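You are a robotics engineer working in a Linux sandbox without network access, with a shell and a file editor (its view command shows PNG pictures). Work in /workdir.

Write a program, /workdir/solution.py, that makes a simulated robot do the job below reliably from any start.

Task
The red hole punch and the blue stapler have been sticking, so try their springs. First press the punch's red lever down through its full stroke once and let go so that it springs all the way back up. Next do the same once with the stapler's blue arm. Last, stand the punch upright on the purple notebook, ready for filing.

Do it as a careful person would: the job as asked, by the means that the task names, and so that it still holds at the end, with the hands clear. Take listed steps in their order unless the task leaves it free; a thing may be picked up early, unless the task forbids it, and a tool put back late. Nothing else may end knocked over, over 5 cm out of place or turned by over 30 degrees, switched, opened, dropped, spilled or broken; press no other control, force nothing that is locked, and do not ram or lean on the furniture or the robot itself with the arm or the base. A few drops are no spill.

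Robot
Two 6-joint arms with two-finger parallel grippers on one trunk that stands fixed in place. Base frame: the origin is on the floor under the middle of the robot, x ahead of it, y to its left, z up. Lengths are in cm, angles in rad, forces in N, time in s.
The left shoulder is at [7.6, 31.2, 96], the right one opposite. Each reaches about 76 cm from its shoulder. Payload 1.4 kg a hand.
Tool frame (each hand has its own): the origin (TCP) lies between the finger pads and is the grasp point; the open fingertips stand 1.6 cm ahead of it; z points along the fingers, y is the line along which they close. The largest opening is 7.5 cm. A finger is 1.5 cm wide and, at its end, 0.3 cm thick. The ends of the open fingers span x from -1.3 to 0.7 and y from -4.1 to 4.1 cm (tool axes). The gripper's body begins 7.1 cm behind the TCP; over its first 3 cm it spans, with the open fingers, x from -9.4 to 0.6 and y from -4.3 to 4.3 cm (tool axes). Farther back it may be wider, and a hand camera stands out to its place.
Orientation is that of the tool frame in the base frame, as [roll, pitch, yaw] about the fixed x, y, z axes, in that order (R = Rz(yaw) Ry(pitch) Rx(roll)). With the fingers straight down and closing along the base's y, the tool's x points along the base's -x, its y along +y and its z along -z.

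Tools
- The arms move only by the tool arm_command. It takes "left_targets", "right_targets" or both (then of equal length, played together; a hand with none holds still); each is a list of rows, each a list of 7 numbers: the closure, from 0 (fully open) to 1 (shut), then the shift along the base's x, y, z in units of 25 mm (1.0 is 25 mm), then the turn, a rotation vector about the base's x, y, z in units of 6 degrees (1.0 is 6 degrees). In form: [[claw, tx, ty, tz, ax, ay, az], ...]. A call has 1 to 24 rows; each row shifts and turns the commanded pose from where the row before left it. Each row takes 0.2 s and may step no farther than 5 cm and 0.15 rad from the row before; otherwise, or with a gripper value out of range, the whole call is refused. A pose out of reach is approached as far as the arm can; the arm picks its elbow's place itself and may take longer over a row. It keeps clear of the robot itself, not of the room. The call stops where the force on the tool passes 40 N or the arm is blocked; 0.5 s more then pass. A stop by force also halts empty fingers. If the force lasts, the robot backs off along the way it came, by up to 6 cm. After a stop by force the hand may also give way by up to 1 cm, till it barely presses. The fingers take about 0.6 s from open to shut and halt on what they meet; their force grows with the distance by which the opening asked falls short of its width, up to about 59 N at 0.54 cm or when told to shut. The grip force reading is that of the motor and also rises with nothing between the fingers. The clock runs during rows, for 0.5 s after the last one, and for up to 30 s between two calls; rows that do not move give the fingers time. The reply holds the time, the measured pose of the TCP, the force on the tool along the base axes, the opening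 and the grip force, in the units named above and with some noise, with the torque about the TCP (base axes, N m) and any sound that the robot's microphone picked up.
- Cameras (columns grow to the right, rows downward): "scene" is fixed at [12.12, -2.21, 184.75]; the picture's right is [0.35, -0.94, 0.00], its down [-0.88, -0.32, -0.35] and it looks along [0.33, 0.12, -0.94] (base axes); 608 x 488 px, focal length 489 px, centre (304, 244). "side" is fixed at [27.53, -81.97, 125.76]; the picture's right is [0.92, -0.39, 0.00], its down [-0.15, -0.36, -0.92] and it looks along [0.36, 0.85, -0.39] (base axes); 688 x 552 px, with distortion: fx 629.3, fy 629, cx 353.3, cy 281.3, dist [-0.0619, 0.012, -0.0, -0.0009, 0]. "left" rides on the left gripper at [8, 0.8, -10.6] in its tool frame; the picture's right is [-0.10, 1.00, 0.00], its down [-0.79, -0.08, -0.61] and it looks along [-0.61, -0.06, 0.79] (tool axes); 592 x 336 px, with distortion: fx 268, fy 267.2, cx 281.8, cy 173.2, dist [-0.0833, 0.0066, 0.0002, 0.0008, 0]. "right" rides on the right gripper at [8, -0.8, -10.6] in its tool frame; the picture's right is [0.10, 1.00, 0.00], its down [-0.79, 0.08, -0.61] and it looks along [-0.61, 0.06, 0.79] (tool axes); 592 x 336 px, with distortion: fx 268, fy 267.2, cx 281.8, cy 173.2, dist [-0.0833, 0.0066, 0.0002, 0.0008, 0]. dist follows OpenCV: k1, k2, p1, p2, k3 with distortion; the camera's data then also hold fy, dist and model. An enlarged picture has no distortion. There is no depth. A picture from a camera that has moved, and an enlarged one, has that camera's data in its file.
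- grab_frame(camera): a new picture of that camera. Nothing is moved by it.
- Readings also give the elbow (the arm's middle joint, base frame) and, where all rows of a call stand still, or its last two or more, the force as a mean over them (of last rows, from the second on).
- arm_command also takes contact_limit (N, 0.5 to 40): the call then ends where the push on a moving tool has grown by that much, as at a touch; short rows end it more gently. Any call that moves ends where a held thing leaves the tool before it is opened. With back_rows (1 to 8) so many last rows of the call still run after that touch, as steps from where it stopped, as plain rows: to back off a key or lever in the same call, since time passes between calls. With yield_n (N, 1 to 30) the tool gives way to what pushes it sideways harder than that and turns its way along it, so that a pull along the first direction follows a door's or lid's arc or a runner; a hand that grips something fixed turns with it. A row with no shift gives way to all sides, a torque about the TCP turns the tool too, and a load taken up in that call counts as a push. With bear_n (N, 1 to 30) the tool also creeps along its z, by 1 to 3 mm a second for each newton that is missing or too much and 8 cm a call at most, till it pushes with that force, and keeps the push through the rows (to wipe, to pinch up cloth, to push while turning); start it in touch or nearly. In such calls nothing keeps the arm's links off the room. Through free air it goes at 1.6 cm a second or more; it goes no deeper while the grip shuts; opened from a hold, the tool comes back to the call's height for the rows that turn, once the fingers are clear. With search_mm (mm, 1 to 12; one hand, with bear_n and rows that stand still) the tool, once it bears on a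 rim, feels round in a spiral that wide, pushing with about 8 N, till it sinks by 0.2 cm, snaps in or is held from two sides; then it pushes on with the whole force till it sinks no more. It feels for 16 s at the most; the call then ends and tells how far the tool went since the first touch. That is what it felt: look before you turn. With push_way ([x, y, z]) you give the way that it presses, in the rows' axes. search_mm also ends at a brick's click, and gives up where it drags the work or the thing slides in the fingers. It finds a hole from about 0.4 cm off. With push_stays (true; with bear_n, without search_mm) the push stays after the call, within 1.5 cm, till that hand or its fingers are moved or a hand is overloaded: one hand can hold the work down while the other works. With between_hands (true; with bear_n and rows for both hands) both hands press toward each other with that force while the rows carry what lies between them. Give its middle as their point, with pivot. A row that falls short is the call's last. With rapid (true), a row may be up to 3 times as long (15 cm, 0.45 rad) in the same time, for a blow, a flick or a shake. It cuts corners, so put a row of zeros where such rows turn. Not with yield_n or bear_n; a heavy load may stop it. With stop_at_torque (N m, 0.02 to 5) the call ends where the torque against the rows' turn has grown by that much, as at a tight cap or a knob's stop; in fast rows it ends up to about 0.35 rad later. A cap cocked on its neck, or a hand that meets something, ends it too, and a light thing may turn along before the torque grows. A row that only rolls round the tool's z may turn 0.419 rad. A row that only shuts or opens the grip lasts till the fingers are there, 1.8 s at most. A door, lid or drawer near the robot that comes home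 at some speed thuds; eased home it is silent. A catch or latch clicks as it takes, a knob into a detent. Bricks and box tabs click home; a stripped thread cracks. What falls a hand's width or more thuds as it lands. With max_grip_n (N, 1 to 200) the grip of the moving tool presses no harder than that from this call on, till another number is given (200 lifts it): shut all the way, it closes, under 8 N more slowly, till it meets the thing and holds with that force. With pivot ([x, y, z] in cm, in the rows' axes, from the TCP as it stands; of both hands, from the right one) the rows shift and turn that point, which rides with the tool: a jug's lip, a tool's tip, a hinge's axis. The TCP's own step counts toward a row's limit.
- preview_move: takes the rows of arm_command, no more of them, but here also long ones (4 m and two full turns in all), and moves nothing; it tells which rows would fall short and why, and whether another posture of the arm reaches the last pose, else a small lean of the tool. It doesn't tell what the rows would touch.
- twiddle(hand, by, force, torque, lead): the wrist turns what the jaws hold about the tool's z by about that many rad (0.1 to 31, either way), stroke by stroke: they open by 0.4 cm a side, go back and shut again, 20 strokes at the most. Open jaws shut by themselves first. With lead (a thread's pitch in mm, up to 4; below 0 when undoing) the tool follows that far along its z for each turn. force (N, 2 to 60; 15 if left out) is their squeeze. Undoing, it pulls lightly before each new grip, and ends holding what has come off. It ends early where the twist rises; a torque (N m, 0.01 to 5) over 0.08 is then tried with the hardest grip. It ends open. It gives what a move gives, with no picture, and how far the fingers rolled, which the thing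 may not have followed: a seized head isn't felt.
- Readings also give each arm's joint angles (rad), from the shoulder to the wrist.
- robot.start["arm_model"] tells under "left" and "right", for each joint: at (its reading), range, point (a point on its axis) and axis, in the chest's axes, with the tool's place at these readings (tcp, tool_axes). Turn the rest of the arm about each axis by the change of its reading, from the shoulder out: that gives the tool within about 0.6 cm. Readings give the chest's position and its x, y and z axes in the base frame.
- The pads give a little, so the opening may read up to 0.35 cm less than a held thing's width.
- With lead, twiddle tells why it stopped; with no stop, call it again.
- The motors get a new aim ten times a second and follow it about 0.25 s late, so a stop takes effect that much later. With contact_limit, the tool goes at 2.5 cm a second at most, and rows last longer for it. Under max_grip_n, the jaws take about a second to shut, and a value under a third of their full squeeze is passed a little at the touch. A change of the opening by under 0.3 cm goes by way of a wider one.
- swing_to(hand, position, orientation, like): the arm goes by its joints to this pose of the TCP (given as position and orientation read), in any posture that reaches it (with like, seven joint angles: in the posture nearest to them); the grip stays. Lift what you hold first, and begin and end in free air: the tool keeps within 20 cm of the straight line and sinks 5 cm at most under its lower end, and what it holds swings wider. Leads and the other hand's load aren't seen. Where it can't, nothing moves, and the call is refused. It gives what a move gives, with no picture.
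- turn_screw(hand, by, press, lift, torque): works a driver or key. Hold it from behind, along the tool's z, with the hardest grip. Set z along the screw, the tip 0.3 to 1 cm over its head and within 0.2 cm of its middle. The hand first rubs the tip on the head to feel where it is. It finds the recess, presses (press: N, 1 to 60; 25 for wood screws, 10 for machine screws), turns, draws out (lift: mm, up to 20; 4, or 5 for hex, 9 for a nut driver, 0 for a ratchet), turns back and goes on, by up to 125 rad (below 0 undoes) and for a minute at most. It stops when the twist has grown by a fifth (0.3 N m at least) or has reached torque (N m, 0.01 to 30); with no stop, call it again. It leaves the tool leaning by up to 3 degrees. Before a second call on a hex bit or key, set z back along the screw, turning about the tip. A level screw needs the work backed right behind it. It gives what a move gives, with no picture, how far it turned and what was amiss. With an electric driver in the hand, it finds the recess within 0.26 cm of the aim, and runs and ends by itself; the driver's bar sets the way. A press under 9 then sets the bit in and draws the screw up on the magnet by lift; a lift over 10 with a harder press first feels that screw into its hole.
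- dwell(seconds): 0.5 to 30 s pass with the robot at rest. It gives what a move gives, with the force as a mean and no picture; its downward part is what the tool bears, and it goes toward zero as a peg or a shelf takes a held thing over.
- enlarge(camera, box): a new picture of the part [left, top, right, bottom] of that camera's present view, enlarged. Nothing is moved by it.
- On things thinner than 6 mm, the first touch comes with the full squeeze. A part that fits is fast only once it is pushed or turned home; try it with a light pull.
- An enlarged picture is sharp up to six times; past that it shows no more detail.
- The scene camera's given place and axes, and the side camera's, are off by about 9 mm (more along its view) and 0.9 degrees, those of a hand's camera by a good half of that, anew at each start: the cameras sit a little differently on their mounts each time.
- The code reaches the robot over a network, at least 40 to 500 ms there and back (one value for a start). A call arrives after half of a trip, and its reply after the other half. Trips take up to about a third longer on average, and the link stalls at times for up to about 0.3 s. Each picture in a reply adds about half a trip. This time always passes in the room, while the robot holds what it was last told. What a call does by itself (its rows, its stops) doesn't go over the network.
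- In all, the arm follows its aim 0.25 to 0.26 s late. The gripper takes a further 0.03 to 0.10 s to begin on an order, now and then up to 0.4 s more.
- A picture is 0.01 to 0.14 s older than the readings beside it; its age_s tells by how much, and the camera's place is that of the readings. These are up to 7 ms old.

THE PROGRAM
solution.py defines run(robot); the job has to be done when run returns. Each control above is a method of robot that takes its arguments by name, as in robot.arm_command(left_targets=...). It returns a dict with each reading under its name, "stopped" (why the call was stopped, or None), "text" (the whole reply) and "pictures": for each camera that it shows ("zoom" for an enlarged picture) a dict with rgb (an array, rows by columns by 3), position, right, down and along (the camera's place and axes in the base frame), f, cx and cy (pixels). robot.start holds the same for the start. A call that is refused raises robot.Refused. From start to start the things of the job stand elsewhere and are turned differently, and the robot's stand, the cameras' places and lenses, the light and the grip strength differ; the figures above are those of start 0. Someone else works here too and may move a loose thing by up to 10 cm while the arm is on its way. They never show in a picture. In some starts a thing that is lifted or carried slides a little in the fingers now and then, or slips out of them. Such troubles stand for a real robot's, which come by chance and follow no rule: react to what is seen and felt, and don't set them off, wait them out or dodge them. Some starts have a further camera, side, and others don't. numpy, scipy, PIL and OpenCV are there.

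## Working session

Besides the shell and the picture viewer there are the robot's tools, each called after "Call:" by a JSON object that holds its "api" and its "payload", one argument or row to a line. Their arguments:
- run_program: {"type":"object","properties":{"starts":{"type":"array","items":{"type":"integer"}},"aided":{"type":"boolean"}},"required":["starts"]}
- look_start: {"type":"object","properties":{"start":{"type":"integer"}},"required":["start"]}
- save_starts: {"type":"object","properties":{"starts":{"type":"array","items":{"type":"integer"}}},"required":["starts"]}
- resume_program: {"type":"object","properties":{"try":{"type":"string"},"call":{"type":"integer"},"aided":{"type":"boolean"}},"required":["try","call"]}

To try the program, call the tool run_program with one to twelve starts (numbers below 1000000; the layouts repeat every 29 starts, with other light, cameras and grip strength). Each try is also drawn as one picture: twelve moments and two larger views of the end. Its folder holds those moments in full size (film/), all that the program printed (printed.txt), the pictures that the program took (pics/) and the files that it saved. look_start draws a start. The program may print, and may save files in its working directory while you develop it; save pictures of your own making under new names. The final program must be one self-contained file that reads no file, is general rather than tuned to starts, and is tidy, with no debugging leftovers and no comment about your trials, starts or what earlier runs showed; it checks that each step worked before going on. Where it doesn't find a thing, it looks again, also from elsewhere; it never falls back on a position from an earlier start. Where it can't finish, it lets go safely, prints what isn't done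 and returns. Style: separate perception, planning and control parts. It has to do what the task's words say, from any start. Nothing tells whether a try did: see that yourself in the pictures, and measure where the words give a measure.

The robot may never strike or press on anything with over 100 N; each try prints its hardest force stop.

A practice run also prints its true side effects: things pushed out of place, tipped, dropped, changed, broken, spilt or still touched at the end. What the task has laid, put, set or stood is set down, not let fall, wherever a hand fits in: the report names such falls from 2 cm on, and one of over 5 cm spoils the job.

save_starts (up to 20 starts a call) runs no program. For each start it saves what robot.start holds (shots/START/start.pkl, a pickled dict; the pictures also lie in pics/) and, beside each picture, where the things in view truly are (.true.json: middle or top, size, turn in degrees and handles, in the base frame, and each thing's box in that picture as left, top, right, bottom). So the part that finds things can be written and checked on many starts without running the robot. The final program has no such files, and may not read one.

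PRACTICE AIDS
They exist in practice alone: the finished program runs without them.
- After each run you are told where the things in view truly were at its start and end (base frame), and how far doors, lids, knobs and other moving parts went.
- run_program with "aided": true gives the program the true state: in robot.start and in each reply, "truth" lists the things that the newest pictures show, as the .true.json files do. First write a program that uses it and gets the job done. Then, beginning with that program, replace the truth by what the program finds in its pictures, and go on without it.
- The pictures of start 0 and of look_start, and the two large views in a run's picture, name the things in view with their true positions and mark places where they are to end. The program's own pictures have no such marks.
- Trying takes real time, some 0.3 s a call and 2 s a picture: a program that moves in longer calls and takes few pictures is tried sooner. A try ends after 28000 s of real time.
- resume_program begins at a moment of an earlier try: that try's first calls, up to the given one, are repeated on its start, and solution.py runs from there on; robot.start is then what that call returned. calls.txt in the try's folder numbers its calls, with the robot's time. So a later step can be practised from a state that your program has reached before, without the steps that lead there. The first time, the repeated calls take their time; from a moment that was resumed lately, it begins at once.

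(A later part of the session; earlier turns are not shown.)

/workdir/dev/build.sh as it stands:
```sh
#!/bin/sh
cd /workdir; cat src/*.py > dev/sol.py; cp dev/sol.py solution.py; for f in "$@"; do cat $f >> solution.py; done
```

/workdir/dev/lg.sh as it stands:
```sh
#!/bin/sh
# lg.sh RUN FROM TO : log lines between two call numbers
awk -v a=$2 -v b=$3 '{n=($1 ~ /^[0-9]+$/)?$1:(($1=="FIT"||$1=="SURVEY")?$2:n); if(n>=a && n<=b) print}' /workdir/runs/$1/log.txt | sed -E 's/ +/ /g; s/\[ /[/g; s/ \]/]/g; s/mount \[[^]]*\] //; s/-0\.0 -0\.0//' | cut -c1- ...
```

```bash
cd /workdir && sh dev/lg.sh 045_start292 0 100 170 | grep -v "swing\|FIT.* c [1-9][0-9][0-9] " | head -90
```

```text
SURVEY 26 hole punch [72.68 28.09 79.98] y135 m0.99; stapler [64.33 10.33 80.] y-91 m0.97; notebook [65.31 -22.19 79.99] y88 m0.99; off [0.62 0.26 0.] front [0. 51.6]
CARRY left d136/m55/n2.2 [60.68 24.09 80.] yaw 165
FIT 29 hole punch [73.02 28.09 79.68] yaw 136.3 ang 0.0 skew [-1.2 -1.56 -0.46] m 0.99 c 71 d [0.34 -0. -0.3] ERR [0.62 0.19 -0.32] 1.3
 30 l [0. 0. 0.] -> [65.25 29.12 93.97] F [1.2 -0.2 1.4] w 7.51 sl24 P[72.4, 27.9, 81.9] y135 t0  
 31 l [2.82 0.95 -4.82] -> [67.58 30.01 88.92] F [-6.3 0.5 0.8] w 7.51 sl25 P[72.4, 27.9, 81.9] y135 t0  
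FIT 32 hole punch [72.91 28.1 79.56] yaw 136.1 ang 0.0 skew [-1.03 -1.66 -0.36] m 0.99 c 67 d [-0.11 0.01 -0.11] ERR [0.51 0.2 -0.44] 1.1
 33 l [2.7 0.92 -0.98] -> [70.61 31.08 88.49] F [-8. 0.4 2.] w 7.51 sl24 P[72.4, 27.9, 81.9] y135 t0  
 34 l [-0.33 -0.15 -0.55] -> [70.61 30.95 88.45] F [0.8 -0.3 1.] w 7.51 sl24 P[72.4, 27.9, 81.9] y135 t0  
 35 l [-0.33 -0.02 -0.51] -> [70.28 30.87 87.89] F [1.9 0.4 0.9] w 7.51 sl25 P[72.4, 27.9, 81.9] y135 t0  
FIT 36 hole punch [73.05 28.24 79.33] yaw 134.4 ang 0.0 skew [0.76 -1.35 -0.03] m 0.99 c 87 d [0.14 0.15 -0.23] ERR [0.65 0.34 -0.67] -0.6
 37 l [3.53 1.36 -1.73] -> [73.55 32.24 85.76] F [-9.1 -0.8 1.4] w 7.51 sl26 P[72.4, 27.9, 81.9] y135 t0  
 38 l [0.26 -0.01 0.4] -> [73.88 32.15 86.25] F [0.4 0.7 2.4] w 7.51 sl26 P[72.4, 27.9, 81.9] y135 t0  
 39 l [0. 0. 0.] -> [74.9 32.65 87.93] F [-2.6 0.1 1.2] w 2.16 sl22 P[72.7, 27.5, 83.0] y136 t12 (far_down 1 side 12) 0.1 -0.0 
 40 l [1.39 -1.54 10.46] -> [74.77 31.72 91.98] F [2.1 0.1 0.8] w 0.0 sl27 P[71.4, 27.3, 81.9] y145 t0  ): the held thing left the tool; the commanded pose is now the
 41 l [0. 0. 0.] -> [74.61 31.7 91.57] F [-1.1 0. 0.5] w 7.49 sl28 P[71.4, 27.3, 81.9] y145 t0  
 42 l [0.16 0.02 0.11] -> [74.62 31.79 91.56] F [-12.7 0. 0.] w 7.49 sl28 P[71.4, 27.3, 81.9] y145 t0  
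 43 l [-5.31 -1.96 5.1] -> [69.75 29.95 96.06] F [6.8 0.9 -0.7] w 7.49 sl27 P[71.4, 27.3, 81.9] y145 t0  
>>> Trying again: the left arm stopped: stopped in row 10 (left hand): the held thing left the tool; the commanded pose is now the measured one
SURVEY 47 hole punch [71.92 27.44 79.98] y145 m0.99; stapler [64.5 10.33 80.] y-90 m0.98; notebook [65.48 -22.19 79.99] y88 m0.99; off [0.79 0.26 0.] front [0. 51.6]
CARRY left d136/m55/n2.2 [59.92 25.44 80.] yaw 165
FIT 50 hole punch [72.22 27.84 79.79] yaw 145.5 ang 0.0 skew [-0.64 -2.01 -0.43] m 0.99 c 65 d [0.3 0.4 -0.19] ERR [0.82 0.54 -0.21] 0.5
FIT 50 hole punch [73.33 30.29 80.57] yaw -40.2 ang -0.0 skew [-2.62 1.15 1.74] m 0.84 c 98 d [1.41 2.85 0.59] ERR [1.93 2.99 0.57] 174.8
 51 l [0. 0. 0.] -> [64.39 27.25 93.9] F [1.5 -0.6 1.] w 7.49 sl24 P[71.4, 27.3, 81.9] y145 t0  
 52 l [2.62 1.75 -4.64] -> [66.65 28.99 89.23] F [-7.7 0.8 0.3] w 7.49 sl25 P[71.4, 27.3, 81.9] y145 t0  
FIT 53 hole punch [72.05 27.63 79.72] yaw 146.0 ang 0.0 skew [-0.33 -2.34 -0.37] m 0.99 c 70 d [-0.17 -0.21 -0.07] ERR [0.65 0.33 -0.28] 1.0
 54 l [2.33 0.98 -1.13] -> [69.14 29.95 88.47] F [-11. 1.2 1.3] w 7.49 sl25 P[71.4, 27.3, 81.9] y145 t0  
 55 l [-0.16 0.02 -0.37] -> [69.09 30.03 88.26] F [-0.1 -0.3 0.5] w 7.49 sl26 P[71.4, 27.3, 81.9] y145 t0  
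FIT 56 hole punch [71.91 27.5 79.64] yaw 146.0 ang 0.0 skew [-0.47 -2.3 -0.27] m 0.99 c 67 d [-0.14 -0.13 -0.08] ERR [0.51 0.2 -0.36] 1.0
 57 l [2.77 1.53 -1.79] -> [71.86 31.47 86.36] F [-9.6 -0.2 1.1] w 7.49 sl26 P[71.4, 27.3, 81.9] y145 t0  
 58 l [0. 0. 0.] -> [73.2 31.32 88.33] F [-3.4 0. 1.2] w 2.74 sl22 P[72.1, 26.8, 83.5] y145 t17 (far_down -4 side 17) 2.6 -0.0 
 59 l [1.67 -1.23 10.46] -> [72.68 30.09 93.14] F [-8.1 1. -4.8] w 0.92 sl30 P[71.1, 26.4, 85.9] y178 t47 (far_down 12 side 46)  
 60 l [0. 0. 0.] -> [72.69 30.11 93.17] F [-6. 0. -4.2] w 0.88 sl30 P[71.1, 26.4, 85.9] y178 t47 (far_down 12 side 46)  
 61 l [0.84 0.22 3.28] -> [73.06 30.33 94.12] F [4.7 -0.4 -4.4] w 0.86 sl29 P[71.4, 27.6, 86.4] y-174 t50 (far_down 22 side 46)  
 62 l [0.47 0. 2.33] -> [73.57 30.58 95.5] F [13.1 -2.2 -4.1] w 0.85 sl27 P[72.3, 28.1, 87.5] y-170 t49 (far_down 26 side 44)  
 63 l [-9.88 -2.79 1.3] -> [64.03 27.84 100.25] F [3.6 -1.7 -1.5] w 0.85 sl22 P[64.3, 25.8, 92.2] y-152 t45 (far_down 25 side 38)  
 64 l [-0.35 0.02 -4.3] -> [63.46 27.86 96.42] F [0.9 -0.9 0.] w 0.85 sl25 P[63.4, 25.3, 88.5] y-151 t48 (far_down 25 side 42)  
 65 l [0. 0. -0.8] -> [63.38 27.86 95.77] F [0.1 -0.6 -1.2] w 0.85 sl25 P[63.3, 25.3, 87.8] y-151 t48 (far_down 24 side 42)  
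 66 l [0. 0. -0.8] -> [63.42 27.91 95.03] F [0.4 -0.8 -0.8] w 0.85 sl25 P[63.3, 25.3, 87.1] y-151 t48 (far_down 26 side 42)  
 67 l [0. 0. -0.8] -> [63.42 27.87 94.37] F [1.2 -0.9 -0.8] w 0.85 sl25 P[63.3, 25.3, 86.4] y-152 t48 (far_down 24 side 42)  
 68 l [0. 0. -0.8] -> [63.66 27.92 94.36] F [1.6 -1.1 0.8] w 0.85 sl24 P[63.5, 25.4, 86.5] y-152 t48 (far_down 26 side 42)  
 69 l [0. 0. -0.8] -> [63.8 27.96 94.31] F [1. -0.9 1.8] w 0.85 sl23 P[63.5, 25.4, 86.4] y-153 t48 (far_down 26 side 43)  
 70 l [-0.81 0.12 -0.8] -> [63.79 27.92 94.26] F [1.7 0.1 1.9] w 0.85 sl23 P[63.5, 25.5, 86.4] y-154 t48 (far_down 26 side 43)  
 71 l [-5.15 1.42 -7.52] -> [58.46 29.56 85.84] F [-0.8 1.1 -2.5] w 7.47 sl26 P[61.0, 27.7, 81.9] y179 t0  
 72 l [0. 0. 0.] -> [58.46 29.53 85.85] F [1.6 -0.2 -1.9] w 7.47 sl26 P[61.0, 27.7, 81.9] y179 t0  
 73 l [0. 0.03 -0.31] -> [58.51 29.52 85.88] F [1.7 -1.2 -0.7] w 7.47 sl26 P[61.0, 27.7, 81.9] y179 t0  
 74 l [-3.77 -4.47 4.5] -> [54.57 25.03 89.68] F [-3.6 4.1 -2.] w 7.47 sl27 P[61.0, 27.7, 81.9] y179 t0  
>>> Trying again: the punch had to be brought nearer
 75 l [0. 0. 6.82] -> [54.75 24.99 96.61] F [0.3 1.4 -2.5] w 7.47 sl27 P[61.0, 27.7, 81.9] y179 t0  
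SURVEY 79 hole punch [61.75 27.89 79.99] y179 m0.99; stapler [64.7 10.32 80.] y-91 m0.97; notebook [65.65 -22.19 79.99] y88 m0.99; off [0.96 0.26 0.] front [0. 51.6]
PLAN left slope 60 y_z 0.00 x0
FIT 82 hole punch [61.49 27.83 79.08] yaw -179.6 ang 0.0 skew [-1.52 -0.23 0.66] m 0.97 c 19 d [-0.26 -0.06 -0.9] ERR [0.49 0.13 -0.92] 1.4
 83 l [0. 0. 0.] -> [50.9 27.63 94.08] F [-2.1 -0.2 -0.7] w 0.0 sl60 P[61.0, 27.7, 81.9] y179 t0  
 84 l [9.57 3.38 -3.11] -> [60.5 30.85 91.35] F [-14.7 -0.8 -2.5] w 0.0 sl60 P[61.0, 27.7, 81.9] y179 t0  
FIT 85 hole punch [61.27 27.74 79.55] yaw -179.3 ang 0.0 skew [-1.32 -1.04 0.63] m 0.99 c 10 d [-0.22 -0.09 0.46] ERR [0.27 0.04 -0.45] 1.7
 86 l [-0.2 0.03 -0.8] -> [60.44 30.88 90.61] F [4.3 -0.2 1.6] w 0.0 sl60 P[61.0, 27.7, 81.9] y179 t0  
 87 l [-0.15 0. -0.8] -> [60.28 30.89 89.63] F [2.6 -0.4 1.4] w 0.0 sl60 P[61.0, 27.7, 81.9] y179 t0  
 88 l [-0.04 -0. -0.8] -> [60.25 30.88 88.99] F [-0.4 -0.2 1.4] w 0.0 sl60 P[61.0, 27.7, 81.9] y179 t0  
 89 l [-0.02 0. -0.8] -> [60.29 30.93 88.43] F [3.5 -0.5 3.4] w 0.0 sl60 P[61.0, 27.7, 81.9] y179 t0 0.9 -0.0 
FIT 90 hole punch [61.3 27.79 79.47] yaw -178.9 ang 0.0 skew [-1.03 -0.64 0.74] m 0.98 c 31 d [0.03 0.05 -0.08] ERR [0.3 0.09 -0.53] 2.1
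 91 l [-1.45 -0.21 -1.5] -> [60.23 30.85 88.41] F [2.2 -1. 3.2] w 0.0 sl60 P[61.0, 27.7, 81.9] y179 t0 0.6 -0.0 
 92 l [-1.08 -0.11 -1.31] -> [60.16 30.78 88.18] F [-3. 0.4 3.8] w 0.0 sl60 P[61.0, 27.7, 81.9] y179 t0 1.8 -0.0 
 93 l [-1.15 -0.1 -1.46] -> [60.12 30.88 87.72] F [5.6 0.6 6.7] w 0.0 sl60 P[61.0, 27.7, 81.9] y179 t0 6.0 -0.0 
 94 l [-0.52 0.1 -0.92] -> [60.07 31.07 87.28] F [-4.3 0.3 7.5] w 0.0 sl60 P[61.0, 27.7, 81.9] y179 t0 9.0 -0.0 
 95 l [-0.54 0.17 -0.89] -> [60.05 31.18 86.9] F [0. 0.6 10.] w 0.0 sl60 P[61.0, 27.7, 81.9] y179 t0 12.1 -0.0 
 96 l [-0.51 0.08 -0.82] -> [60.02 31.33 86.65] F [1.9 -0.1 11.9] w 0.0 sl60 P[61.0, 27.7, 81.9] y179 t0 13.9 -0.0 
 97 l [0.01 0.16 -0.98] -> [60.05 31.47 86.37] F [1. -0.4 14.] w 0.0 sl60 P[61.0, 27.7, 81.9] y179 t0 16.0 -0.0 
 98 l [-0.97 0.1 -1.3] -> [60.04 31.44 86.3] F [-0.9 0.7 16.7] w 0.0 sl60 P[61.0, 27.7, 81.9] y179 t0 16.0 -0.0 
FIT 99 hole punch [61.2 27.53 79.3] yaw -179.3 ang 17.8 skew [-1.9 -2.11 1.] m 0.98 c 34 d [-0.07 -0.21 -0.24] ERR [0.2 -0.17 -0.7] 1.7
FIT 99 hole punch [61.21 27.51 79.32] yaw -179.3 ang 18.2 skew [-2.07 -2.18 1.04] m 0.98 c 29 d [-0.06 -0.22 -0.22] ERR [0.21 -0.19 -0.68] 1.7
 100 l [6.48 -0.29 13.92] -> [60.46 31.01 92.77] F [-13.7 -0.7 -3.1] w 0.0 sl60 P[61.0, 27.7, 81.9] y179 t0  
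```

View /workdir/runs/045_start292/film.png

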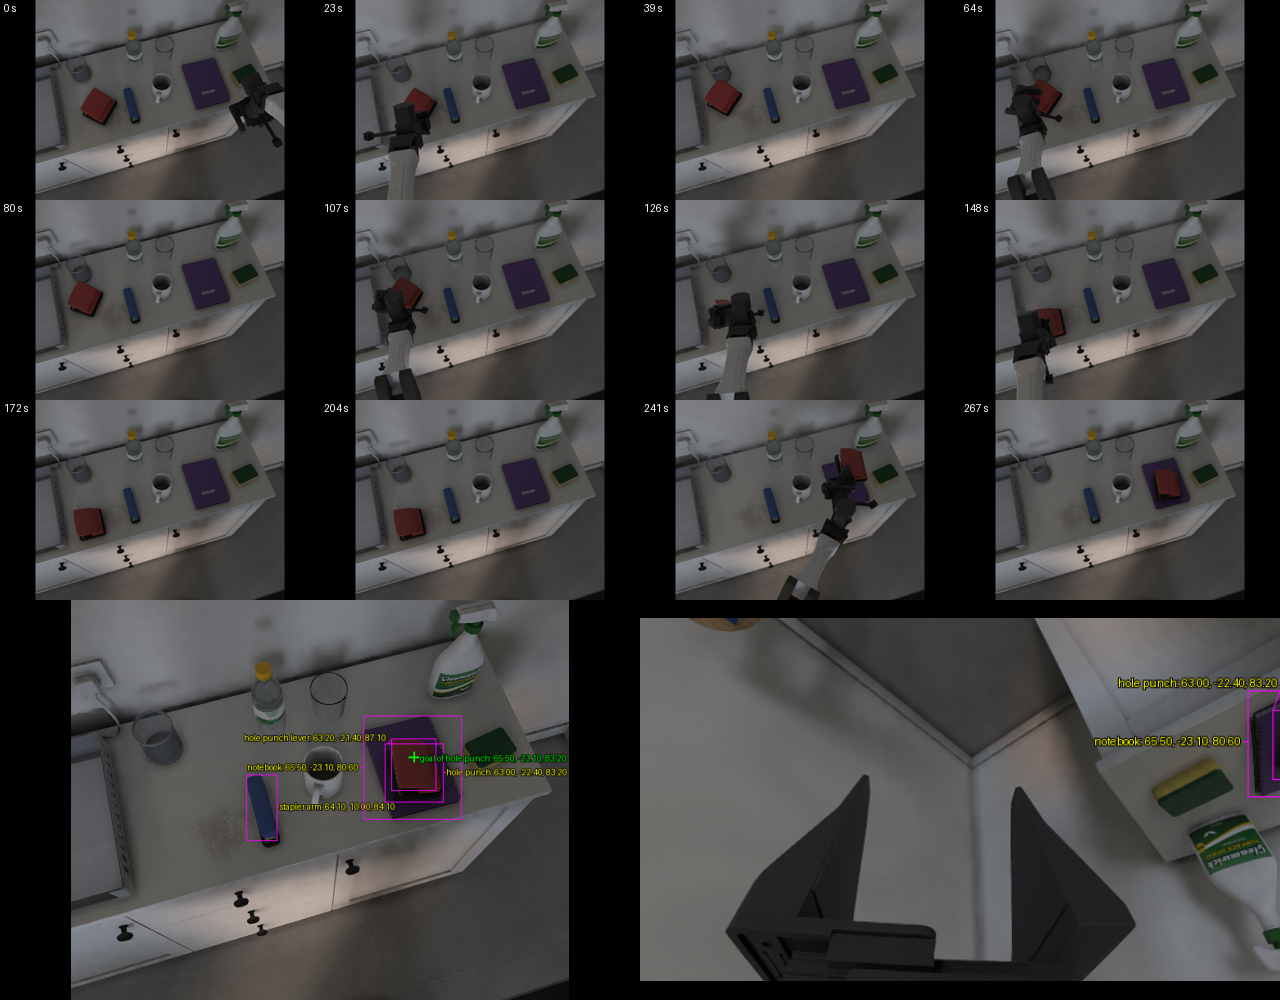

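```bash
cd /workdir && sh dev/lg.sh 045_start292 128 200 170 | grep -v "swing\|FIT.* c [1-9][0-9][0-9] " | tail -42; cat dev/sum.py
```

```text
 129 l [0. 0. 0.] -> [53.64 13.78 93.25] F [4.1 -1.8 0.2] w 7.51 sl55 P[61.0, 27.7, 81.9] y179 t0  
FIT 130 stapler [64.57 10.2 79.49] yaw -88.1 ang -0.4 skew [-1.6 -0.1 1.65] m 0.96 c 26 d [0.15 0.34 -0.24] ERR [0.57 0.2 -0.51] 1.9
FIT 130 stapler [64.56 10.2 79.62] yaw -88.2 ang -0.1 skew [-1.76 -0.4 1.68] m 0.96 c 31 d [0.15 0.33 -0.11] ERR [0.56 0.2 -0.38] 1.8
 131 l [0. 0. 3.25] -> [53.52 13.85 95.96] F [0.4 -0.5 -2.6] w 7.51 sl55 P[61.0, 27.7, 81.9] y179 t0  
SURVEY 135 hole punch [61.55 27.86 79.99] y179 m0.99; stapler [64.48 10.32 80.] y-91 m0.98; notebook [65.47 -22.2 79.99] y88 m0.99; off [0.78 0.26 0.] front [0. 51.6]
PLAN left d90/m35/n2.2 final [63.97 -22.15 81.29] yaw 170 h 16.2
CARRY left d90/m35/n2.2 [63.97 -22.15 81.29] yaw 170
FIT 138 hole punch [61.58 28.09 78.87] yaw 179.7 ang -0.0 skew [-0.38 -0.1 0.36] m 0.99 c 67 d [0.03 0.23 -1.12] ERR [0.58 0.39 -1.13] 0.7
 139 l [0. 0. 0.] -> [50.96 29.89 95.35] F [-0.2 0.4 2.3] w 5.99 sl33 P[61.0, 27.7, 81.9] y179 t0  
 140 l [2.37 0.49 -6.28] -> [53.08 30.14 88.81] F [-4.8 0.1 1.1] w 5.99 sl35 P[61.0, 27.7, 81.9] y179 t0  
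FIT 141 hole punch [61.77 28.01 79.06] yaw 179.7 ang -0.0 skew [-0.65 -0.73 0.5] m 0.98 c 51 d [0.2 -0.08 0.19] ERR [0.77 0.31 -0.94] 0.7
 142 l [2.66 0.49 -1.05] -> [55.44 30.62 87.49] F [-4.4 -1. 1.8] w 5.99 sl35 P[61.0, 27.7, 81.9] y179 t0  
 143 l [0.3 0.01 0.27] -> [55.92 30.67 87.83] F [-0.1 -0.9 -0.9] w 5.99 sl34 P[61.0, 27.7, 81.9] y179 t0  
FIT 144 hole punch [61.77 28.04 79.16] yaw 179.9 ang -0.0 skew [-0.82 -1.02 0.48] m 0.98 c 54 d [-0.01 0.03 0.1] ERR [0.77 0.34 -0.84] 0.9
 145 l [2.92 0.46 -2.1] -> [58.94 31.12 85.94] F [-5.3 -0.1 0.4] w 5.99 sl34 P[61.0, 27.7, 81.9] y179 t0  
 146 l [0. 0. 0.] -> [60.23 30.8 87.68] F [-1.8 -0.5 1.] w 1.73 sl30 P[61.5, 27.4, 83.2] y-176 t14 (far_down -0 side 14) 0.3 -0.0 
 147 l [1.72 -0.31 9.08] -> [59.05 31.1 90.66] F [-4.3 -1.5 -5.5] w 0.94 sl41 P[58.5, 28.2, 85.3] y-166 t39 (far_down 6 side 38)  
 148 l [0. 0. 0.] -> [59.04 31.02 90.7] F [-0.5 0.2 -6.4] w 0.92 sl41 P[58.4, 28.2, 85.4] y-166 t39 (far_down 6 side 39)  
 149 l [-0.37 0.1 11.36] -> [60.37 30.91 102.76] F [-1.2 -0.7 -2.1] w 0.92 sl1 P[62.7, 27.5, 98.7] y-177 t2 (far_down -1 side -1)  
 150 l [-1.7 0.21 -0.7] -> [58.73 31.24 100.27] F [8. 0.5 -6.7] w 0.92 sl3 P[60.9, 27.7, 96.0] y-177 t2 (far_down -2 side 1)  
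 151 l [-0.06 -0.12 1.79] -> [58.6 31.06 101.82] F [-3.2 0.6 -5.5] w 0.92 sl1 P[60.9, 27.7, 97.7] y-177 t1 (far_down -2 side -1)  
 152 l [2.85 -49.64 1.07] -> [61.72 -18.56 102.87] F [-9.7 9.8 -4.3] w 0.92 sl-2 P[63.9, -21.9, 98.0] y172 t6 (far_down 5 side -4)  
FIT 153 hole punch [64.53 -22.4 96.42] yaw 174.5 ang -0.0 skew [-7.3 2.8 0.14] m 0.97 c 33 d [0.32 -0.25 0.15] ERR [0.63 -0.5 1.12] 2.5
FIT 153 notebook [65.75 -22.7 79.96] yaw 87.7 ang 0.0 skew [-0.55 -0.34 -0.05] m 0.97 c 5 d [0.28 -0.51 0.1] ERR [0.25 0.4 -0.04] -1.3
 154 l [0.03 -0.04 -10.16] -> [61.47 -18.66 92.94] F [-4.6 3.3 0.7] w 0.92 sl1 P[63.1, -22.6, 88.3] y169 t1 (far_down -1 side -1)  
 155 l [0. 0. -0.8] -> [61.47 -18.55 92.42] F [-1.3 0.6 -0.6] w 0.92 sl1 P[63.1, -22.5, 87.8] y169 t2 (far_down -1 side -1)  
 156 l [0. 0. -0.8] -> [61.42 -18.5 91.31] F [-1.5 1. -1.] w 0.92 sl1 P[63.0, -22.4, 86.7] y169 t1 (far_down -1 side -1)  
 157 l [0. 0. -0.8] -> [61.39 -18.45 90.5] F [-4.7 4.5 -0.] w 0.92 sl1 P[63.0, -22.4, 85.9] y169 t1 (far_down -2 side 0)  
 158 l [0. 0. -0.8] -> [61.31 -18.39 89.4] F [-3.5 3. -0.3] w 0.92 sl2 P[62.9, -22.3, 84.7] y169 t1 (far_down -1 side 0)  
 159 l [0. 0. -0.8] -> [61.25 -18.31 88.51] F [-6.6 6.3 0.1] w 0.92 sl2 P[62.8, -22.2, 83.8] y169 t1 (far_down -1 side 0)  
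 160 l [0. 0. -0.8] -> [61.27 -18.32 87.92] F [-9.2 8.8 1.4] w 0.92 sl1 P[62.8, -22.2, 83.3] y169 t1 (far_down -1 side 0)  
 161 l [0. 0. -0.8] -> [61.35 -18.39 87.94] F [-7.9 7.6 1.5] w 0.92 sl1 P[63.0, -22.3, 83.4] y169 t2 (far_down -1 side -1)  
 162 l [0. 0. -0.8] -> [61.39 -18.44 87.96] F [-9. 8.9 2.8] w 0.92 sl-1 P[63.1, -22.4, 83.6] y169 t3 (far_down -3 side -2)  
 163 l [-0.22 0.07 -4.08] -> [61.3 -18.57 87.78] F [-5.1 4.1 2.6] w 0.92 sl-0 P[63.1, -22.5, 83.5] y169 t3 (far_down -2 side -2) 0.4 -0.0 
 164 l [0. 0. 0.] -> [61.23 -18.69 87.78] F [0.7 -0.9 -0.5] w 4.63 sl-0 P[63.1, -22.5, 83.2] y169 t0  
 165 l [0.07 0.12 -0.3] -> [61.45 -18.49 88.] F [-2.7 3.6 2.1] w 4.63 sl-1 P[63.1, -22.5, 83.2] y169 t0  
 166 l [-0.15 -0.08 -0.52] -> [61.39 -18.55 87.71] F [-6. 5.8 3.5] w 4.63 sl-0 P[63.1, -22.5, 83.2] y169 t0  
 167 l [-6.41 1.5 3.4] -> [55.06 -16.86 89.09] F [7.2 -7.6 -6.2] w 4.63 sl1 P[63.0, -22.4, 83.2] y170 t0  
 168 l [0. 0. 7.41] -> [55.07 -16.99 96.82] F [2.5 -2. -2.6] w 4.63 sl0 P[63.0, -22.4, 83.2] y170 t0  
 171 l [0. 0. 0.] -> [22. 52.04 102.63] F [-0.5 -0.2 -2.] w 7.51 sl76 P[63.0, -22.4, 83.2] y170 t0  
SURVEY 173 hole punch [63.14 -21.87 81.3] y169 m0.99; stapler [64.5 10.32 80.] y-91 m0.98; notebook [65.47 -22.17 79.99] y88 m0.98; off [0.79 0.26 0.] front [0. 51.6]
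>>> Done
"""sum.py RUN... : short account of aided runs"""
import sys,re,pickle,glob
for pat in sys.argv[1:]:
  for d in sorted(glob.glob(f'/workdir/runs/{pat}*'),key=lambda s:int(s.split('start')[1])):
    L=open(d+'/log.txt').read().splitlines(); out=[]; prev=[0,0]; peak=[None,None]; tilt=0; fz=[0,0]
    for l in L:
        if l.startswith('PLAN'): out.append(re.sub(r'\s+',' ',l[5:]).replace('slope ','s').replace('y_z ',''))
        elif l.startswith('>>>'): out.append(l[:110])
        elif l.startswith('Trace'): out.append('CRASH')
        m=re.match(r'\s+(\d+) [lr] .* F \[\s*(\S+)\s+(\S+)\s+(\S+)\s*\] w .* t(\d+)(?: \(.*?\))? *(\S*) *(\S*)(.*)',l)
        if m:
            try: a=[float(m[6]),float(m[7])]
            except ValueError: a=[0,0]
            for k,full in enumerate((16,9)):
                if a[k]>0.3*full:
                    if peak[k] is None or a[k]>peak[k][0]: peak[k]=(a[k],float(m[4]),m[1])
                    fz[k]=max(fz[k],float(m[4]))
                elif peak[k]: out.append(f"{'PS'[k]}{peak[k][0]}@{peak[k][1]}N/{fz[k]}#{peak[k][2]}"); peak[k]=None; fz[k]=0
            t=int(m[5])
            if t>=12: tilt=max(tilt,t)
            elif tilt: out.append(f'tilt{tilt}#{m[1]}'); tilt=0
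            if 'block' in l: out.append(f'BLOCK#{m[1]}')
    print(d.split('/')[-1],' | '.join(out))
```

```bash
cd /workdir && rm -rf dev/src_v10 && cp -r src dev/src_v10 && sh dev/build.sh dev/dbg.py && python3 dev/lint.py
```

```text
unused ['_', '__getitem__', '__init__', '__setitem__', 'run']
undefined []
1593 lines 
```

Call:
{"api": "run_program", "payload": {
  "starts": [319,320,321,323,324,326,329,331,335,336,339,340],
  "aided": true
}}

```text
start 319: the program ran to its end; ended at 206 s after 117 calls; force stops 0; side effects: none; picture: runs/046_start319/film.png
truly, at the start (base frame, cm): hole punch lever middle [55.7, 20.6, 85.8], turned to -0.0 degrees (shut 0.0, open 16.0); stapler arm middle [59.1, 5.0, 84.1], turned to -0.0 degrees (shut 0.0, open 9.0); hole punch middle [56.6, 20.1, 81.9], turned -120.0 degrees; notebook middle [63.3, -27.9, 80.6], turned 0.0 degrees; sponge middle [58.7, -45.0, 81.6]; mug middle [60.7, -8.0, 84.7], turned 150.0 degrees; spray bottle middle [76.7, -43.0, 93.5], turned -90.0 degrees; spray bottle trigger middle [76.7, -39.3, 102.5], turned to -0.0 degrees (shut 0.0, open 20.0); stapler middle [59.0, 5.0, 81.6], turned 0.0 degrees; tumbler middle [78.7, -15.0, 84.6], turned 0.0 degrees
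truly, at the end (base frame, cm): hole punch lever middle [63.1, -28.3, 87.1], turned to -0.0 degrees (shut 0.0, open 16.0); stapler arm middle [59.1, 5.0, 84.1], turned to -0.0 degrees (shut 0.0, open 9.0); hole punch middle [63.1, -29.4, 83.2], turned 180.0 degrees; notebook middle [63.3, -27.9, 80.6], turned 0.0 degrees; sponge middle [58.7, -45.0, 81.6]
truly, parts that move: hole punch lever turns from 0 (shut) to 16 (open) degrees: -0 at the start, -0 to 16 on the way, -0 at the end; stapler arm turns from 0 (shut) to 9 (open) degrees: -0 at the start, -0 to 9 on the way, -0 at the end; spray bottle trigger turns from 0 (shut) to 20 (open) degrees: -0 at the start, -0 to -0 on the way, -0 at the end; top sideboard drawer slides from 0 (shut) to 308 (open) mm: 0 at the start, 0 to 0 on the way, 0 at the end
Trying again: the hole punch does not stand as it did
Done.

start 320: the program ran to its end; ended at 244 s after 153 calls; force stops 0; side effects: none; picture: runs/046_start320/film.png
truly, at the start (base frame, cm): hole punch lever middle [62.8, 20.5, 85.8], turned to -0.0 degrees (shut 0.0, open 16.0); stapler arm middle [59.1, 10.0, 84.1], turned to -0.0 degrees (shut 0.0, open 9.0); hole punch middle [62.6, 21.5, 81.9], turned 10.0 degrees; notebook middle [60.7, -21.8, 80.6], turned 174.0 degrees; sponge middle [58.7, -40.0, 81.6]; mug middle [60.7, -3.0, 84.7], turned 150.0 degrees; spray bottle middle [76.7, -38.0, 93.5], turned -90.0 degrees; spray bottle trigger middle [76.7, -34.3, 102.5], turned to -0.0 degrees (shut 0.0, open 20.0); tumbler middle [78.7, -10.0, 84.6], turned 0.0 degrees
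truly, at the end (base frame, cm): hole punch lever middle [59.0, -21.6, 87.1], turned to -0.0 degrees (shut 0.0, open 16.0); stapler arm middle [59.1, 10.0, 84.1], turned to -0.0 degrees (shut 0.0, open 9.0); hole punch middle [60.0, -21.8, 83.2], turned -103.0 degrees; notebook middle [60.7, -21.8, 80.6], turned 174.0 degrees; sponge middle [58.7, -40.0, 81.6]
truly, parts that move: hole punch lever turns from 0 (shut) to 16 (open) degrees: -0 at the start, -0 to 16 on the way, -0 at the end; stapler arm turns from 0 (shut) to 9 (open) degrees: -0 at the start, -0 to 9 on the way, -0 at the end; spray bottle trigger turns from 0 (shut) to 20 (open) degrees: -0 at the start, -0 to -0 on the way, -0 at the end; top sideboard drawer slides from 0 (shut) to 308 (open) mm: 0 at the start, 0 to 0 on the way, 0 at the end
Trying again: the hole punch does not stand as it did
Trying again: the punch had to be brought nearer
Done.

start 321: the program ran to its end; ended at 167 s after 98 calls; force stops 0; side effects: none; picture: runs/046_start321/film.png
truly, at the start (base frame, cm): hole punch lever middle [67.4, 23.5, 85.8], turned to -0.0 degrees (shut 0.0, open 16.0); stapler arm middle [64.1, 10.0, 84.1], turned to -0.0 degrees (shut 0.0, open 9.0); hole punch middle [66.7, 22.7, 81.9], turned 137.0 degrees; notebook middle [65.5, -23.1, 80.6], turned 89.0 degrees; sponge middle [63.7, -40.0, 81.6]; mug middle [65.7, -3.0, 84.7], turned 150.0 degrees; spray bottle middle [81.7, -38.0, 93.5], turned -90.0 degrees; spray bottle trigger middle [81.7, -34.3, 102.5], turned to -0.0 degrees (shut 0.0, open 20.0)
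truly, at the end (base frame, cm): hole punch lever middle [64.3, -21.5, 87.1], turned to -0.0 degrees (shut 0.0, open 16.0); stapler arm middle [64.1, 10.0, 84.1], turned to -0.0 degrees (shut 0.0, open 9.0); hole punch middle [64.2, -22.6, 83.2], turned 174.0 degrees; notebook middle [65.5, -23.1, 80.6], turned 89.0 degrees
truly, parts that move: hole punch lever turns from 0 (shut) to 16 (open) degrees: -0 at the start, -0 to 16 on the way, -0 at the end; stapler arm turns from 0 (shut) to 9 (open) degrees: -0 at the start, -0 to 9 on the way, -0 at the end; spray bottle trigger turns from 0 (shut) to 20 (open) degrees: -0 at the start, -0 to -0 on the way, -0 at the end; top sideboard drawer slides from 0 (shut) to 308 (open) mm: 0 at the start, 0 to 0 on the way, 0 at the end
Done.

start 323: the program ran to its end; ended at 157 s after 101 calls; force stops 0; side effects: none; picture: runs/046_start323/film.png
truly, at the start (base frame, cm): hole punch lever middle [56.3, 24.2, 85.8], turned to -0.0 degrees (shut 0.0, open 16.0); stapler arm middle [59.1, 10.0, 84.1], turned to -0.0 degrees (shut 0.0, open 9.0); hole punch middle [56.1, 25.2, 81.9], turned 10.0 degrees; notebook middle [58.5, -21.6, 80.6], turned 106.0 degrees; sponge middle [58.7, -40.0, 81.6]; mug middle [60.7, -3.0, 84.7], turned 150.0 degrees; spray bottle middle [76.7, -38.0, 93.5], turned -90.0 degrees; spray bottle trigger middle [76.7, -34.3, 102.5], turned to -0.0 degrees (shut 0.0, open 20.0); stapler middle [59.0, 10.0, 81.6], turned 0.0 degrees; tumbler middle [78.7, -10.0, 84.6], turned 0.0 degrees
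truly, at the end (base frame, cm): hole punch lever middle [57.0, -21.7, 87.1], turned to -0.0 degrees (shut 0.0, open 16.0); stapler arm middle [59.1, 10.0, 84.1], turned to -0.0 degrees (shut 0.0, open 9.0); hole punch middle [58.0, -21.5, 83.2], turned -79.0 degrees; notebook middle [58.5, -21.6, 80.6], turned 106.0 degrees; sponge middle [58.7, -40.0, 81.6]
truly, parts that move: hole punch lever turns from 0 (shut) to 16 (open) degrees: -0 at the start, -0 to 16 on the way, -0 at the end; stapler arm turns from 0 (shut) to 9 (open) degrees: -0 at the start, -0 to 9 on the way, -0 at the end; spray bottle trigger turns from 0 (shut) to 20 (open) degrees: -0 at the start, -0 to -0 on the way, -0 at the end; top sideboard drawer slides from 0 (shut) to 308 (open) mm: 0 at the start, 0 to 0 on the way, 0 at the end
Done.

start 324: the program ran to its end; ended at 145 s after 99 calls; force stops 0; side effects: none; picture: runs/046_start324/film.png
truly, at the start (base frame, cm): hole punch lever middle [61.0, 32.4, 85.8], turned to -0.0 degrees (shut 0.0, open 16.0); stapler arm middle [64.1, 15.0, 84.1], turned to -0.0 degrees (shut 0.0, open 9.0); hole punch middle [61.5, 31.5, 81.9], turned -152.0 degrees; notebook middle [61.0, -16.8, 80.6], turned -79.0 degrees; sponge middle [63.7, -35.0, 81.6]; mug middle [65.7, 2.0, 84.7], turned 150.0 degrees; spray bottle middle [81.7, -33.0, 93.5], turned -90.0 degrees; spray bottle trigger middle [81.7, -29.3, 102.5], turned to -0.0 degrees (shut 0.0, open 20.0)
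truly, at the end (base frame, cm): hole punch lever middle [61.2, -15.2, 87.1], turned to -0.0 degrees (shut 0.0, open 16.0); stapler arm middle [64.1, 15.0, 84.1], turned to -0.0 degrees (shut 0.0, open 9.0); hole punch middle [61.3, -16.3, 83.2], turned -177.0 degrees; notebook middle [61.0, -16.8, 80.6], turned -79.0 degrees
truly, parts that move: hole punch lever turns from 0 (shut) to 16 (open) degrees: -0 at the start, -0 to 16 on the way, -0 at the end; stapler arm turns from 0 (shut) to 9 (open) degrees: -0 at the start, -0 to 9 on the way, -0 at the end; spray bottle trigger turns from 0 (shut) to 20 (open) degrees: -0 at the start, -0 to -0 on the way, -0 at the end; top sideboard drawer slides from 0 (shut) to 308 (open) mm: 0 at the start, 0 to 0 on the way, 0 at the end
Done.

start 326: the program ran to its end; ended at 191 s after 141 calls; force stops 0; side effects: none; picture: runs/046_start326/film.png
truly, at the start (base frame, cm): hole punch lever middle [68.3, 25.0, 85.8], turned to -0.0 degrees (shut 0.0, open 16.0); stapler arm middle [64.1, 5.0, 84.1], turned to -0.0 degrees (shut 0.0, open 9.0); hole punch middle [69.2, 24.6, 81.9], turned -115.0 degrees; notebook middle [66.0, -27.0, 80.6], turned 0.0 degrees; sponge middle [63.7, -45.0, 81.6]; mug middle [65.7, -8.0, 84.7], turned 150.0 degrees; spray bottle middle [81.7, -43.0, 93.5], turned -90.0 degrees; stapler middle [64.0, 5.0, 81.6], turned 0.0 degrees
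truly, at the end (base frame, cm): hole punch lever middle [65.1, -26.1, 87.1], turned to -0.0 degrees (shut 0.0, open 16.0); stapler arm middle [64.1, 5.0, 84.1], turned to -0.0 degrees (shut 0.0, open 9.0); hole punch middle [66.1, -26.2, 83.2], turned -99.0 degrees; notebook middle [66.0, -27.0, 80.6], turned 0.0 degrees
truly, parts that move: hole punch lever turns from 0 (shut) to 16 (open) degrees: -0 at the start, -0 to 16 on the way, -0 at the end; stapler arm turns from 0 (shut) to 9 (open) degrees: -0 at the start, -0 to 9 on the way, -0 at the end; spray bottle trigger turns from 0 (shut) to 20 (open) degrees: -0 at the start, -0 to -0 on the way, -0 at the end; top sideboard drawer slides from 0 (shut) to 308 (open) mm: 0 at the start, 0 to 0 on the way, 0 at the end
Done.

start 329: the program ran to its end; ended at 222 s after 137 calls; force stops 0; side effects: none; picture: runs/046_start329/film.png
truly, at the start (base frame, cm): hole punch lever middle [66.6, 16.7, 85.8], turned to -0.0 degrees (shut 0.0, open 16.0); stapler arm middle [59.1, 5.0, 84.1], turned to -0.0 degrees (shut 0.0, open 9.0); hole punch middle [66.7, 17.7, 81.9], turned -7.0 degrees; notebook middle [59.8, -25.1, 80.6], turned 100.0 degrees; sponge middle [58.7, -45.0, 81.6]; mug middle [60.7, -8.0, 84.7], turned 150.0 degrees; spray bottle middle [76.7, -43.0, 93.5], turned -90.0 degrees; spray bottle trigger middle [76.7, -39.3, 102.5], turned to -0.0 degrees (shut 0.0, open 20.0); stapler middle [59.0, 5.0, 81.6], turned 0.0 degrees; tumbler middle [78.7, -15.0, 84.6], turned 0.0 degrees
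truly, at the end (base frame, cm): hole punch lever middle [58.7, -25.3, 87.1], turned to -0.0 degrees (shut 0.0, open 16.0); stapler arm middle [59.1, 5.0, 84.1], turned to -0.0 degrees (shut 0.0, open 9.0); hole punch middle [59.8, -25.2, 83.2], turned -81.0 degrees; notebook middle [59.8, -25.1, 80.6], turned 100.0 degrees; sponge middle [58.7, -45.0, 81.6]
truly, parts that move: hole punch lever turns from 0 (shut) to 16 (open) degrees: -0 at the start, -0 to 16 on the way, -0 at the end; stapler arm turns from 0 (shut) to 9 (open) degrees: -0 at the start, -0 to 9 on the way, -0 at the end; spray bottle trigger turns from 0 (shut) to 20 (open) degrees: -0 at the start, -0 to -0 on the way, -0 at the end; top sideboard drawer slides from 0 (shut) to 308 (open) mm: 0 at the start, 0 to 0 on the way, 0 at the end
Done.

start 331: the program ran to its end; ended at 169 s after 119 calls; force stops 0; side effects: none; picture: runs/046_start331/film.png
truly, at the start (base frame, cm): hole punch lever middle [51.6, 25.4, 85.8], turned to -0.0 degrees (shut 0.0, open 16.0); stapler arm middle [59.1, 10.0, 84.1], turned to -0.0 degrees (shut 0.0, open 9.0); hole punch middle [51.4, 24.4, 81.9], turned 169.0 degrees; notebook middle [58.0, -22.8, 80.6], turned 98.0 degrees; sponge middle [58.7, -40.0, 81.6]; mug middle [60.7, -3.0, 84.7], turned 150.0 degrees; spray bottle middle [76.7, -38.0, 93.5], turned -90.0 degrees; stapler middle [59.0, 10.0, 81.6], turned 0.0 degrees; tumbler middle [78.7, -10.0, 84.6], turned 0.0 degrees
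truly, at the end (base frame, cm): hole punch lever middle [57.2, -20.9, 87.1], turned to -0.0 degrees (shut 0.0, open 16.0); stapler arm middle [59.1, 10.0, 84.1], turned to -0.0 degrees (shut 0.0, open 9.0); hole punch middle [57.2, -21.9, 83.2], turned -178.0 degrees; notebook middle [58.0, -22.8, 80.6], turned 98.0 degrees; sponge middle [58.7, -40.0, 81.6]
truly, parts that move: hole punch lever turns from 0 (shut) to 16 (open) degrees: -0 at the start, -0 to 16 on the way, -0 at the end; stapler arm turns from 0 (shut) to 9 (open) degrees: -0 at the start, -0 to 9 on the way, -0 at the end; top sideboard drawer slides from 0 (shut) to 308 (open) mm: 0 at the start, 0 to 0 on the way, 0 at the end
Trying again: the hole punch does not stand as it did
Done.

start 335: the program ran to its end; ended at 142 s after 96 calls; force stops 0; side effects: none; picture: runs/046_start335/film.png
truly, at the start (base frame, cm): hole punch lever middle [60.6, 20.4, 85.8], turned to -0.0 degrees (shut 0.0, open 16.0); stapler arm middle [59.1, 5.0, 84.1], turned to -0.0 degrees (shut 0.0, open 9.0); hole punch middle [61.4, 21.0, 81.9], turned -54.0 degrees; notebook middle [61.0, -27.0, 80.6], turned 0.0 degrees; sponge middle [58.7, -45.0, 81.6]; mug middle [60.7, -8.0, 84.7], turned 150.0 degrees; spray bottle middle [76.7, -43.0, 93.5], turned -90.0 degrees; spray bottle trigger middle [76.7, -39.3, 102.5], turned to -0.0 degrees (shut 0.0, open 20.0); stapler middle [59.0, 5.0, 81.6], turned 0.0 degrees; tumbler middle [78.7, -15.0, 84.6], turned 0.0 degrees
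truly, at the end (base frame, cm): hole punch lever middle [58.4, -27.1, 87.1], turned to -0.0 degrees (shut 0.0, open 16.0); stapler arm middle [59.1, 5.0, 84.1], turned to -0.0 degrees (shut 0.0, open 9.0); hole punch middle [59.4, -27.3, 83.2], turned -101.0 degrees; notebook middle [61.0, -27.0, 80.6], turned 0.0 degrees; sponge middle [58.7, -45.0, 81.6]
truly, parts that move: hole punch lever turns from 0 (shut) to 16 (open) degrees: -0 at the start, -0 to 16 on the way, -0 at the end; stapler arm turns from 0 (shut) to 9 (open) degrees: -0 at the start, -0 to 9 on the way, -0 at the end; spray bottle trigger turns from 0 (shut) to 20 (open) degrees: -0 at the start, -0 to -0 on the way, -0 at the end; top sideboard drawer slides from 0 (shut) to 308 (open) mm: 0 at the start, 0 to 0 on the way, 0 at the end
Done.

start 336: the program ran to its end; ended at 161 s after 118 calls; force stops 0; side effects: none; picture: runs/046_start336/film.png
truly, at the start (base frame, cm): hole punch lever middle [64.8, 29.9, 85.8], turned to -0.0 degrees (shut 0.0, open 16.0); stapler arm middle [59.1, 15.0, 84.1], turned to -0.0 degrees (shut 0.0, open 9.0); hole punch middle [65.7, 30.5, 81.9], turned -55.0 degrees; notebook middle [59.1, -17.0, 80.6], turned -67.0 degrees; sponge middle [58.7, -35.0, 81.6]; spray bottle middle [76.7, -33.0, 93.5], turned -90.0 degrees; mug middle [60.7, 2.0, 84.7], turned 150.0 degrees; stapler middle [59.0, 15.0, 81.6], turned 0.0 degrees; spray bottle trigger middle [76.7, -29.3, 102.5], turned to -0.0 degrees (shut 0.0, open 20.0)
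truly, at the end (base frame, cm): hole punch lever middle [57.6, -17.7, 87.1], turned to -0.0 degrees (shut 0.0, open 16.0); stapler arm middle [59.1, 15.0, 84.1], turned to -0.0 degrees (shut 0.0, open 9.0); hole punch middle [58.6, -17.5, 83.2], turned -80.0 degrees; notebook middle [59.1, -17.0, 80.6], turned -67.0 degrees; sponge middle [58.7, -35.0, 81.6]
truly, parts that move: hole punch lever turns from 0 (shut) to 16 (open) degrees: -0 at the start, -0 to 16 on the way, -0 at the end; stapler arm turns from 0 (shut) to 9 (open) degrees: -0 at the start, -0 to 9 on the way, -0 at the end; spray bottle trigger turns from 0 (shut) to 20 (open) degrees: -0 at the start, -0 to -0 on the way, -0 at the end; top sideboard drawer slides from 0 (shut) to 308 (open) mm: 0 at the start, 0 to 0 on the way, 0 at the end
Trying again: the hole punch does not stand as it did
Done.

start 339: the program ran to its end; ended at 225 s after 153 calls; force stops 0; side effects: none; picture: runs/046_start339/film.png
truly, at the start (base frame, cm): hole punch lever middle [63.3, 23.9, 85.8], turned to -0.0 degrees (shut 0.0, open 16.0); stapler arm middle [59.1, 10.0, 84.1], turned to -0.0 degrees (shut 0.0, open 9.0); hole punch middle [63.2, 24.9, 81.9], turned 4.0 degrees; notebook middle [61.0, -22.0, 80.6], turned 0.0 degrees; sponge middle [58.7, -40.0, 81.6]; mug middle [60.7, -3.0, 84.7], turned 150.0 degrees; spray bottle middle [76.7, -38.0, 93.5], turned -90.0 degrees; spray bottle trigger middle [76.7, -34.3, 102.5], turned to -0.0 degrees (shut 0.0, open 20.0); stapler middle [59.0, 10.0, 81.6], turned 0.0 degrees; tumbler middle [78.7, -10.0, 84.6], turned 0.0 degrees
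truly, at the end (base frame, cm): hole punch lever middle [60.2, -22.1, 87.1], turned to -0.0 degrees (shut 0.0, open 16.0); stapler arm middle [59.1, 10.0, 84.1], turned to -0.0 degrees (shut 0.0, open 9.0); hole punch middle [61.2, -22.3, 83.2], turned -102.0 degrees; notebook middle [61.0, -22.0, 80.6], turned 0.0 degrees; sponge middle [58.7, -40.0, 81.6]
truly, parts that move: hole punch lever turns from 0 (shut) to 16 (open) degrees: -0 at the start, -0 to 16 on the way, -0 at the end; stapler arm turns from 0 (shut) to 9 (open) degrees: -0 at the start, -0 to 9 on the way, -0 at the end; spray bottle trigger turns from 0 (shut) to 20 (open) degrees: -0 at the start, -0 to -0 on the way, -0 at the end; top sideboard drawer slides from 0 (shut) to 308 (open) mm: 0 at the start, 0 to 0 on the way, 0 at the end
Trying again: the hole punch does not stand as it did
Done.

start 340: the program ran to its end; ended at 217 s after 137 calls; force stops 0; side effects: none; picture: runs/046_start340/film.png
truly, at the start (base frame, cm): hole punch lever middle [65.0, 26.0, 85.8], turned to -0.0 degrees (shut 0.0, open 16.0); stapler arm middle [59.1, 10.0, 84.1], turned to -0.0 degrees (shut 0.0, open 9.0); hole punch middle [64.8, 25.0, 81.9], turned 170.0 degrees; notebook middle [55.7, -24.5, 80.6], turned 89.0 degrees; sponge middle [58.7, -40.0, 81.6]; mug middle [60.7, -3.0, 84.7], turned 150.0 degrees; spray bottle middle [76.7, -38.0, 93.5], turned -90.0 degrees; spray bottle trigger middle [76.7, -34.3, 102.5], turned to -0.0 degrees (shut 0.0, open 20.0); tumbler middle [78.7, -10.0, 84.6], turned 0.0 degrees
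truly, at the end (base frame, cm): hole punch lever middle [53.8, -23.1, 87.1], turned to -0.0 degrees (shut 0.0, open 16.0); stapler arm middle [59.1, 10.0, 84.1], turned to -0.0 degrees (shut 0.0, open 9.0); hole punch middle [53.8, -24.2, 83.2], turned -180.0 degrees; notebook middle [55.7, -24.5, 80.6], turned 89.0 degrees; sponge middle [58.7, -40.0, 81.6]
truly, parts that move: hole punch lever turns from 0 (shut) to 16 (open) degrees: -0 at the start, -0 to 16 on the way, -0 at the end; stapler arm turns from 0 (shut) to 9 (open) degrees: -0 at the start, -0 to 9 on the way, -0 at the end; spray bottle trigger turns from 0 (shut) to 20 (open) degrees: -0 at the start, -0 to -0 on the way, -0 at the end; top sideboard drawer slides from 0 (shut) to 308 (open) mm: 0 at the start, 0 to 0 on the way, 0 at the end
Done.
```

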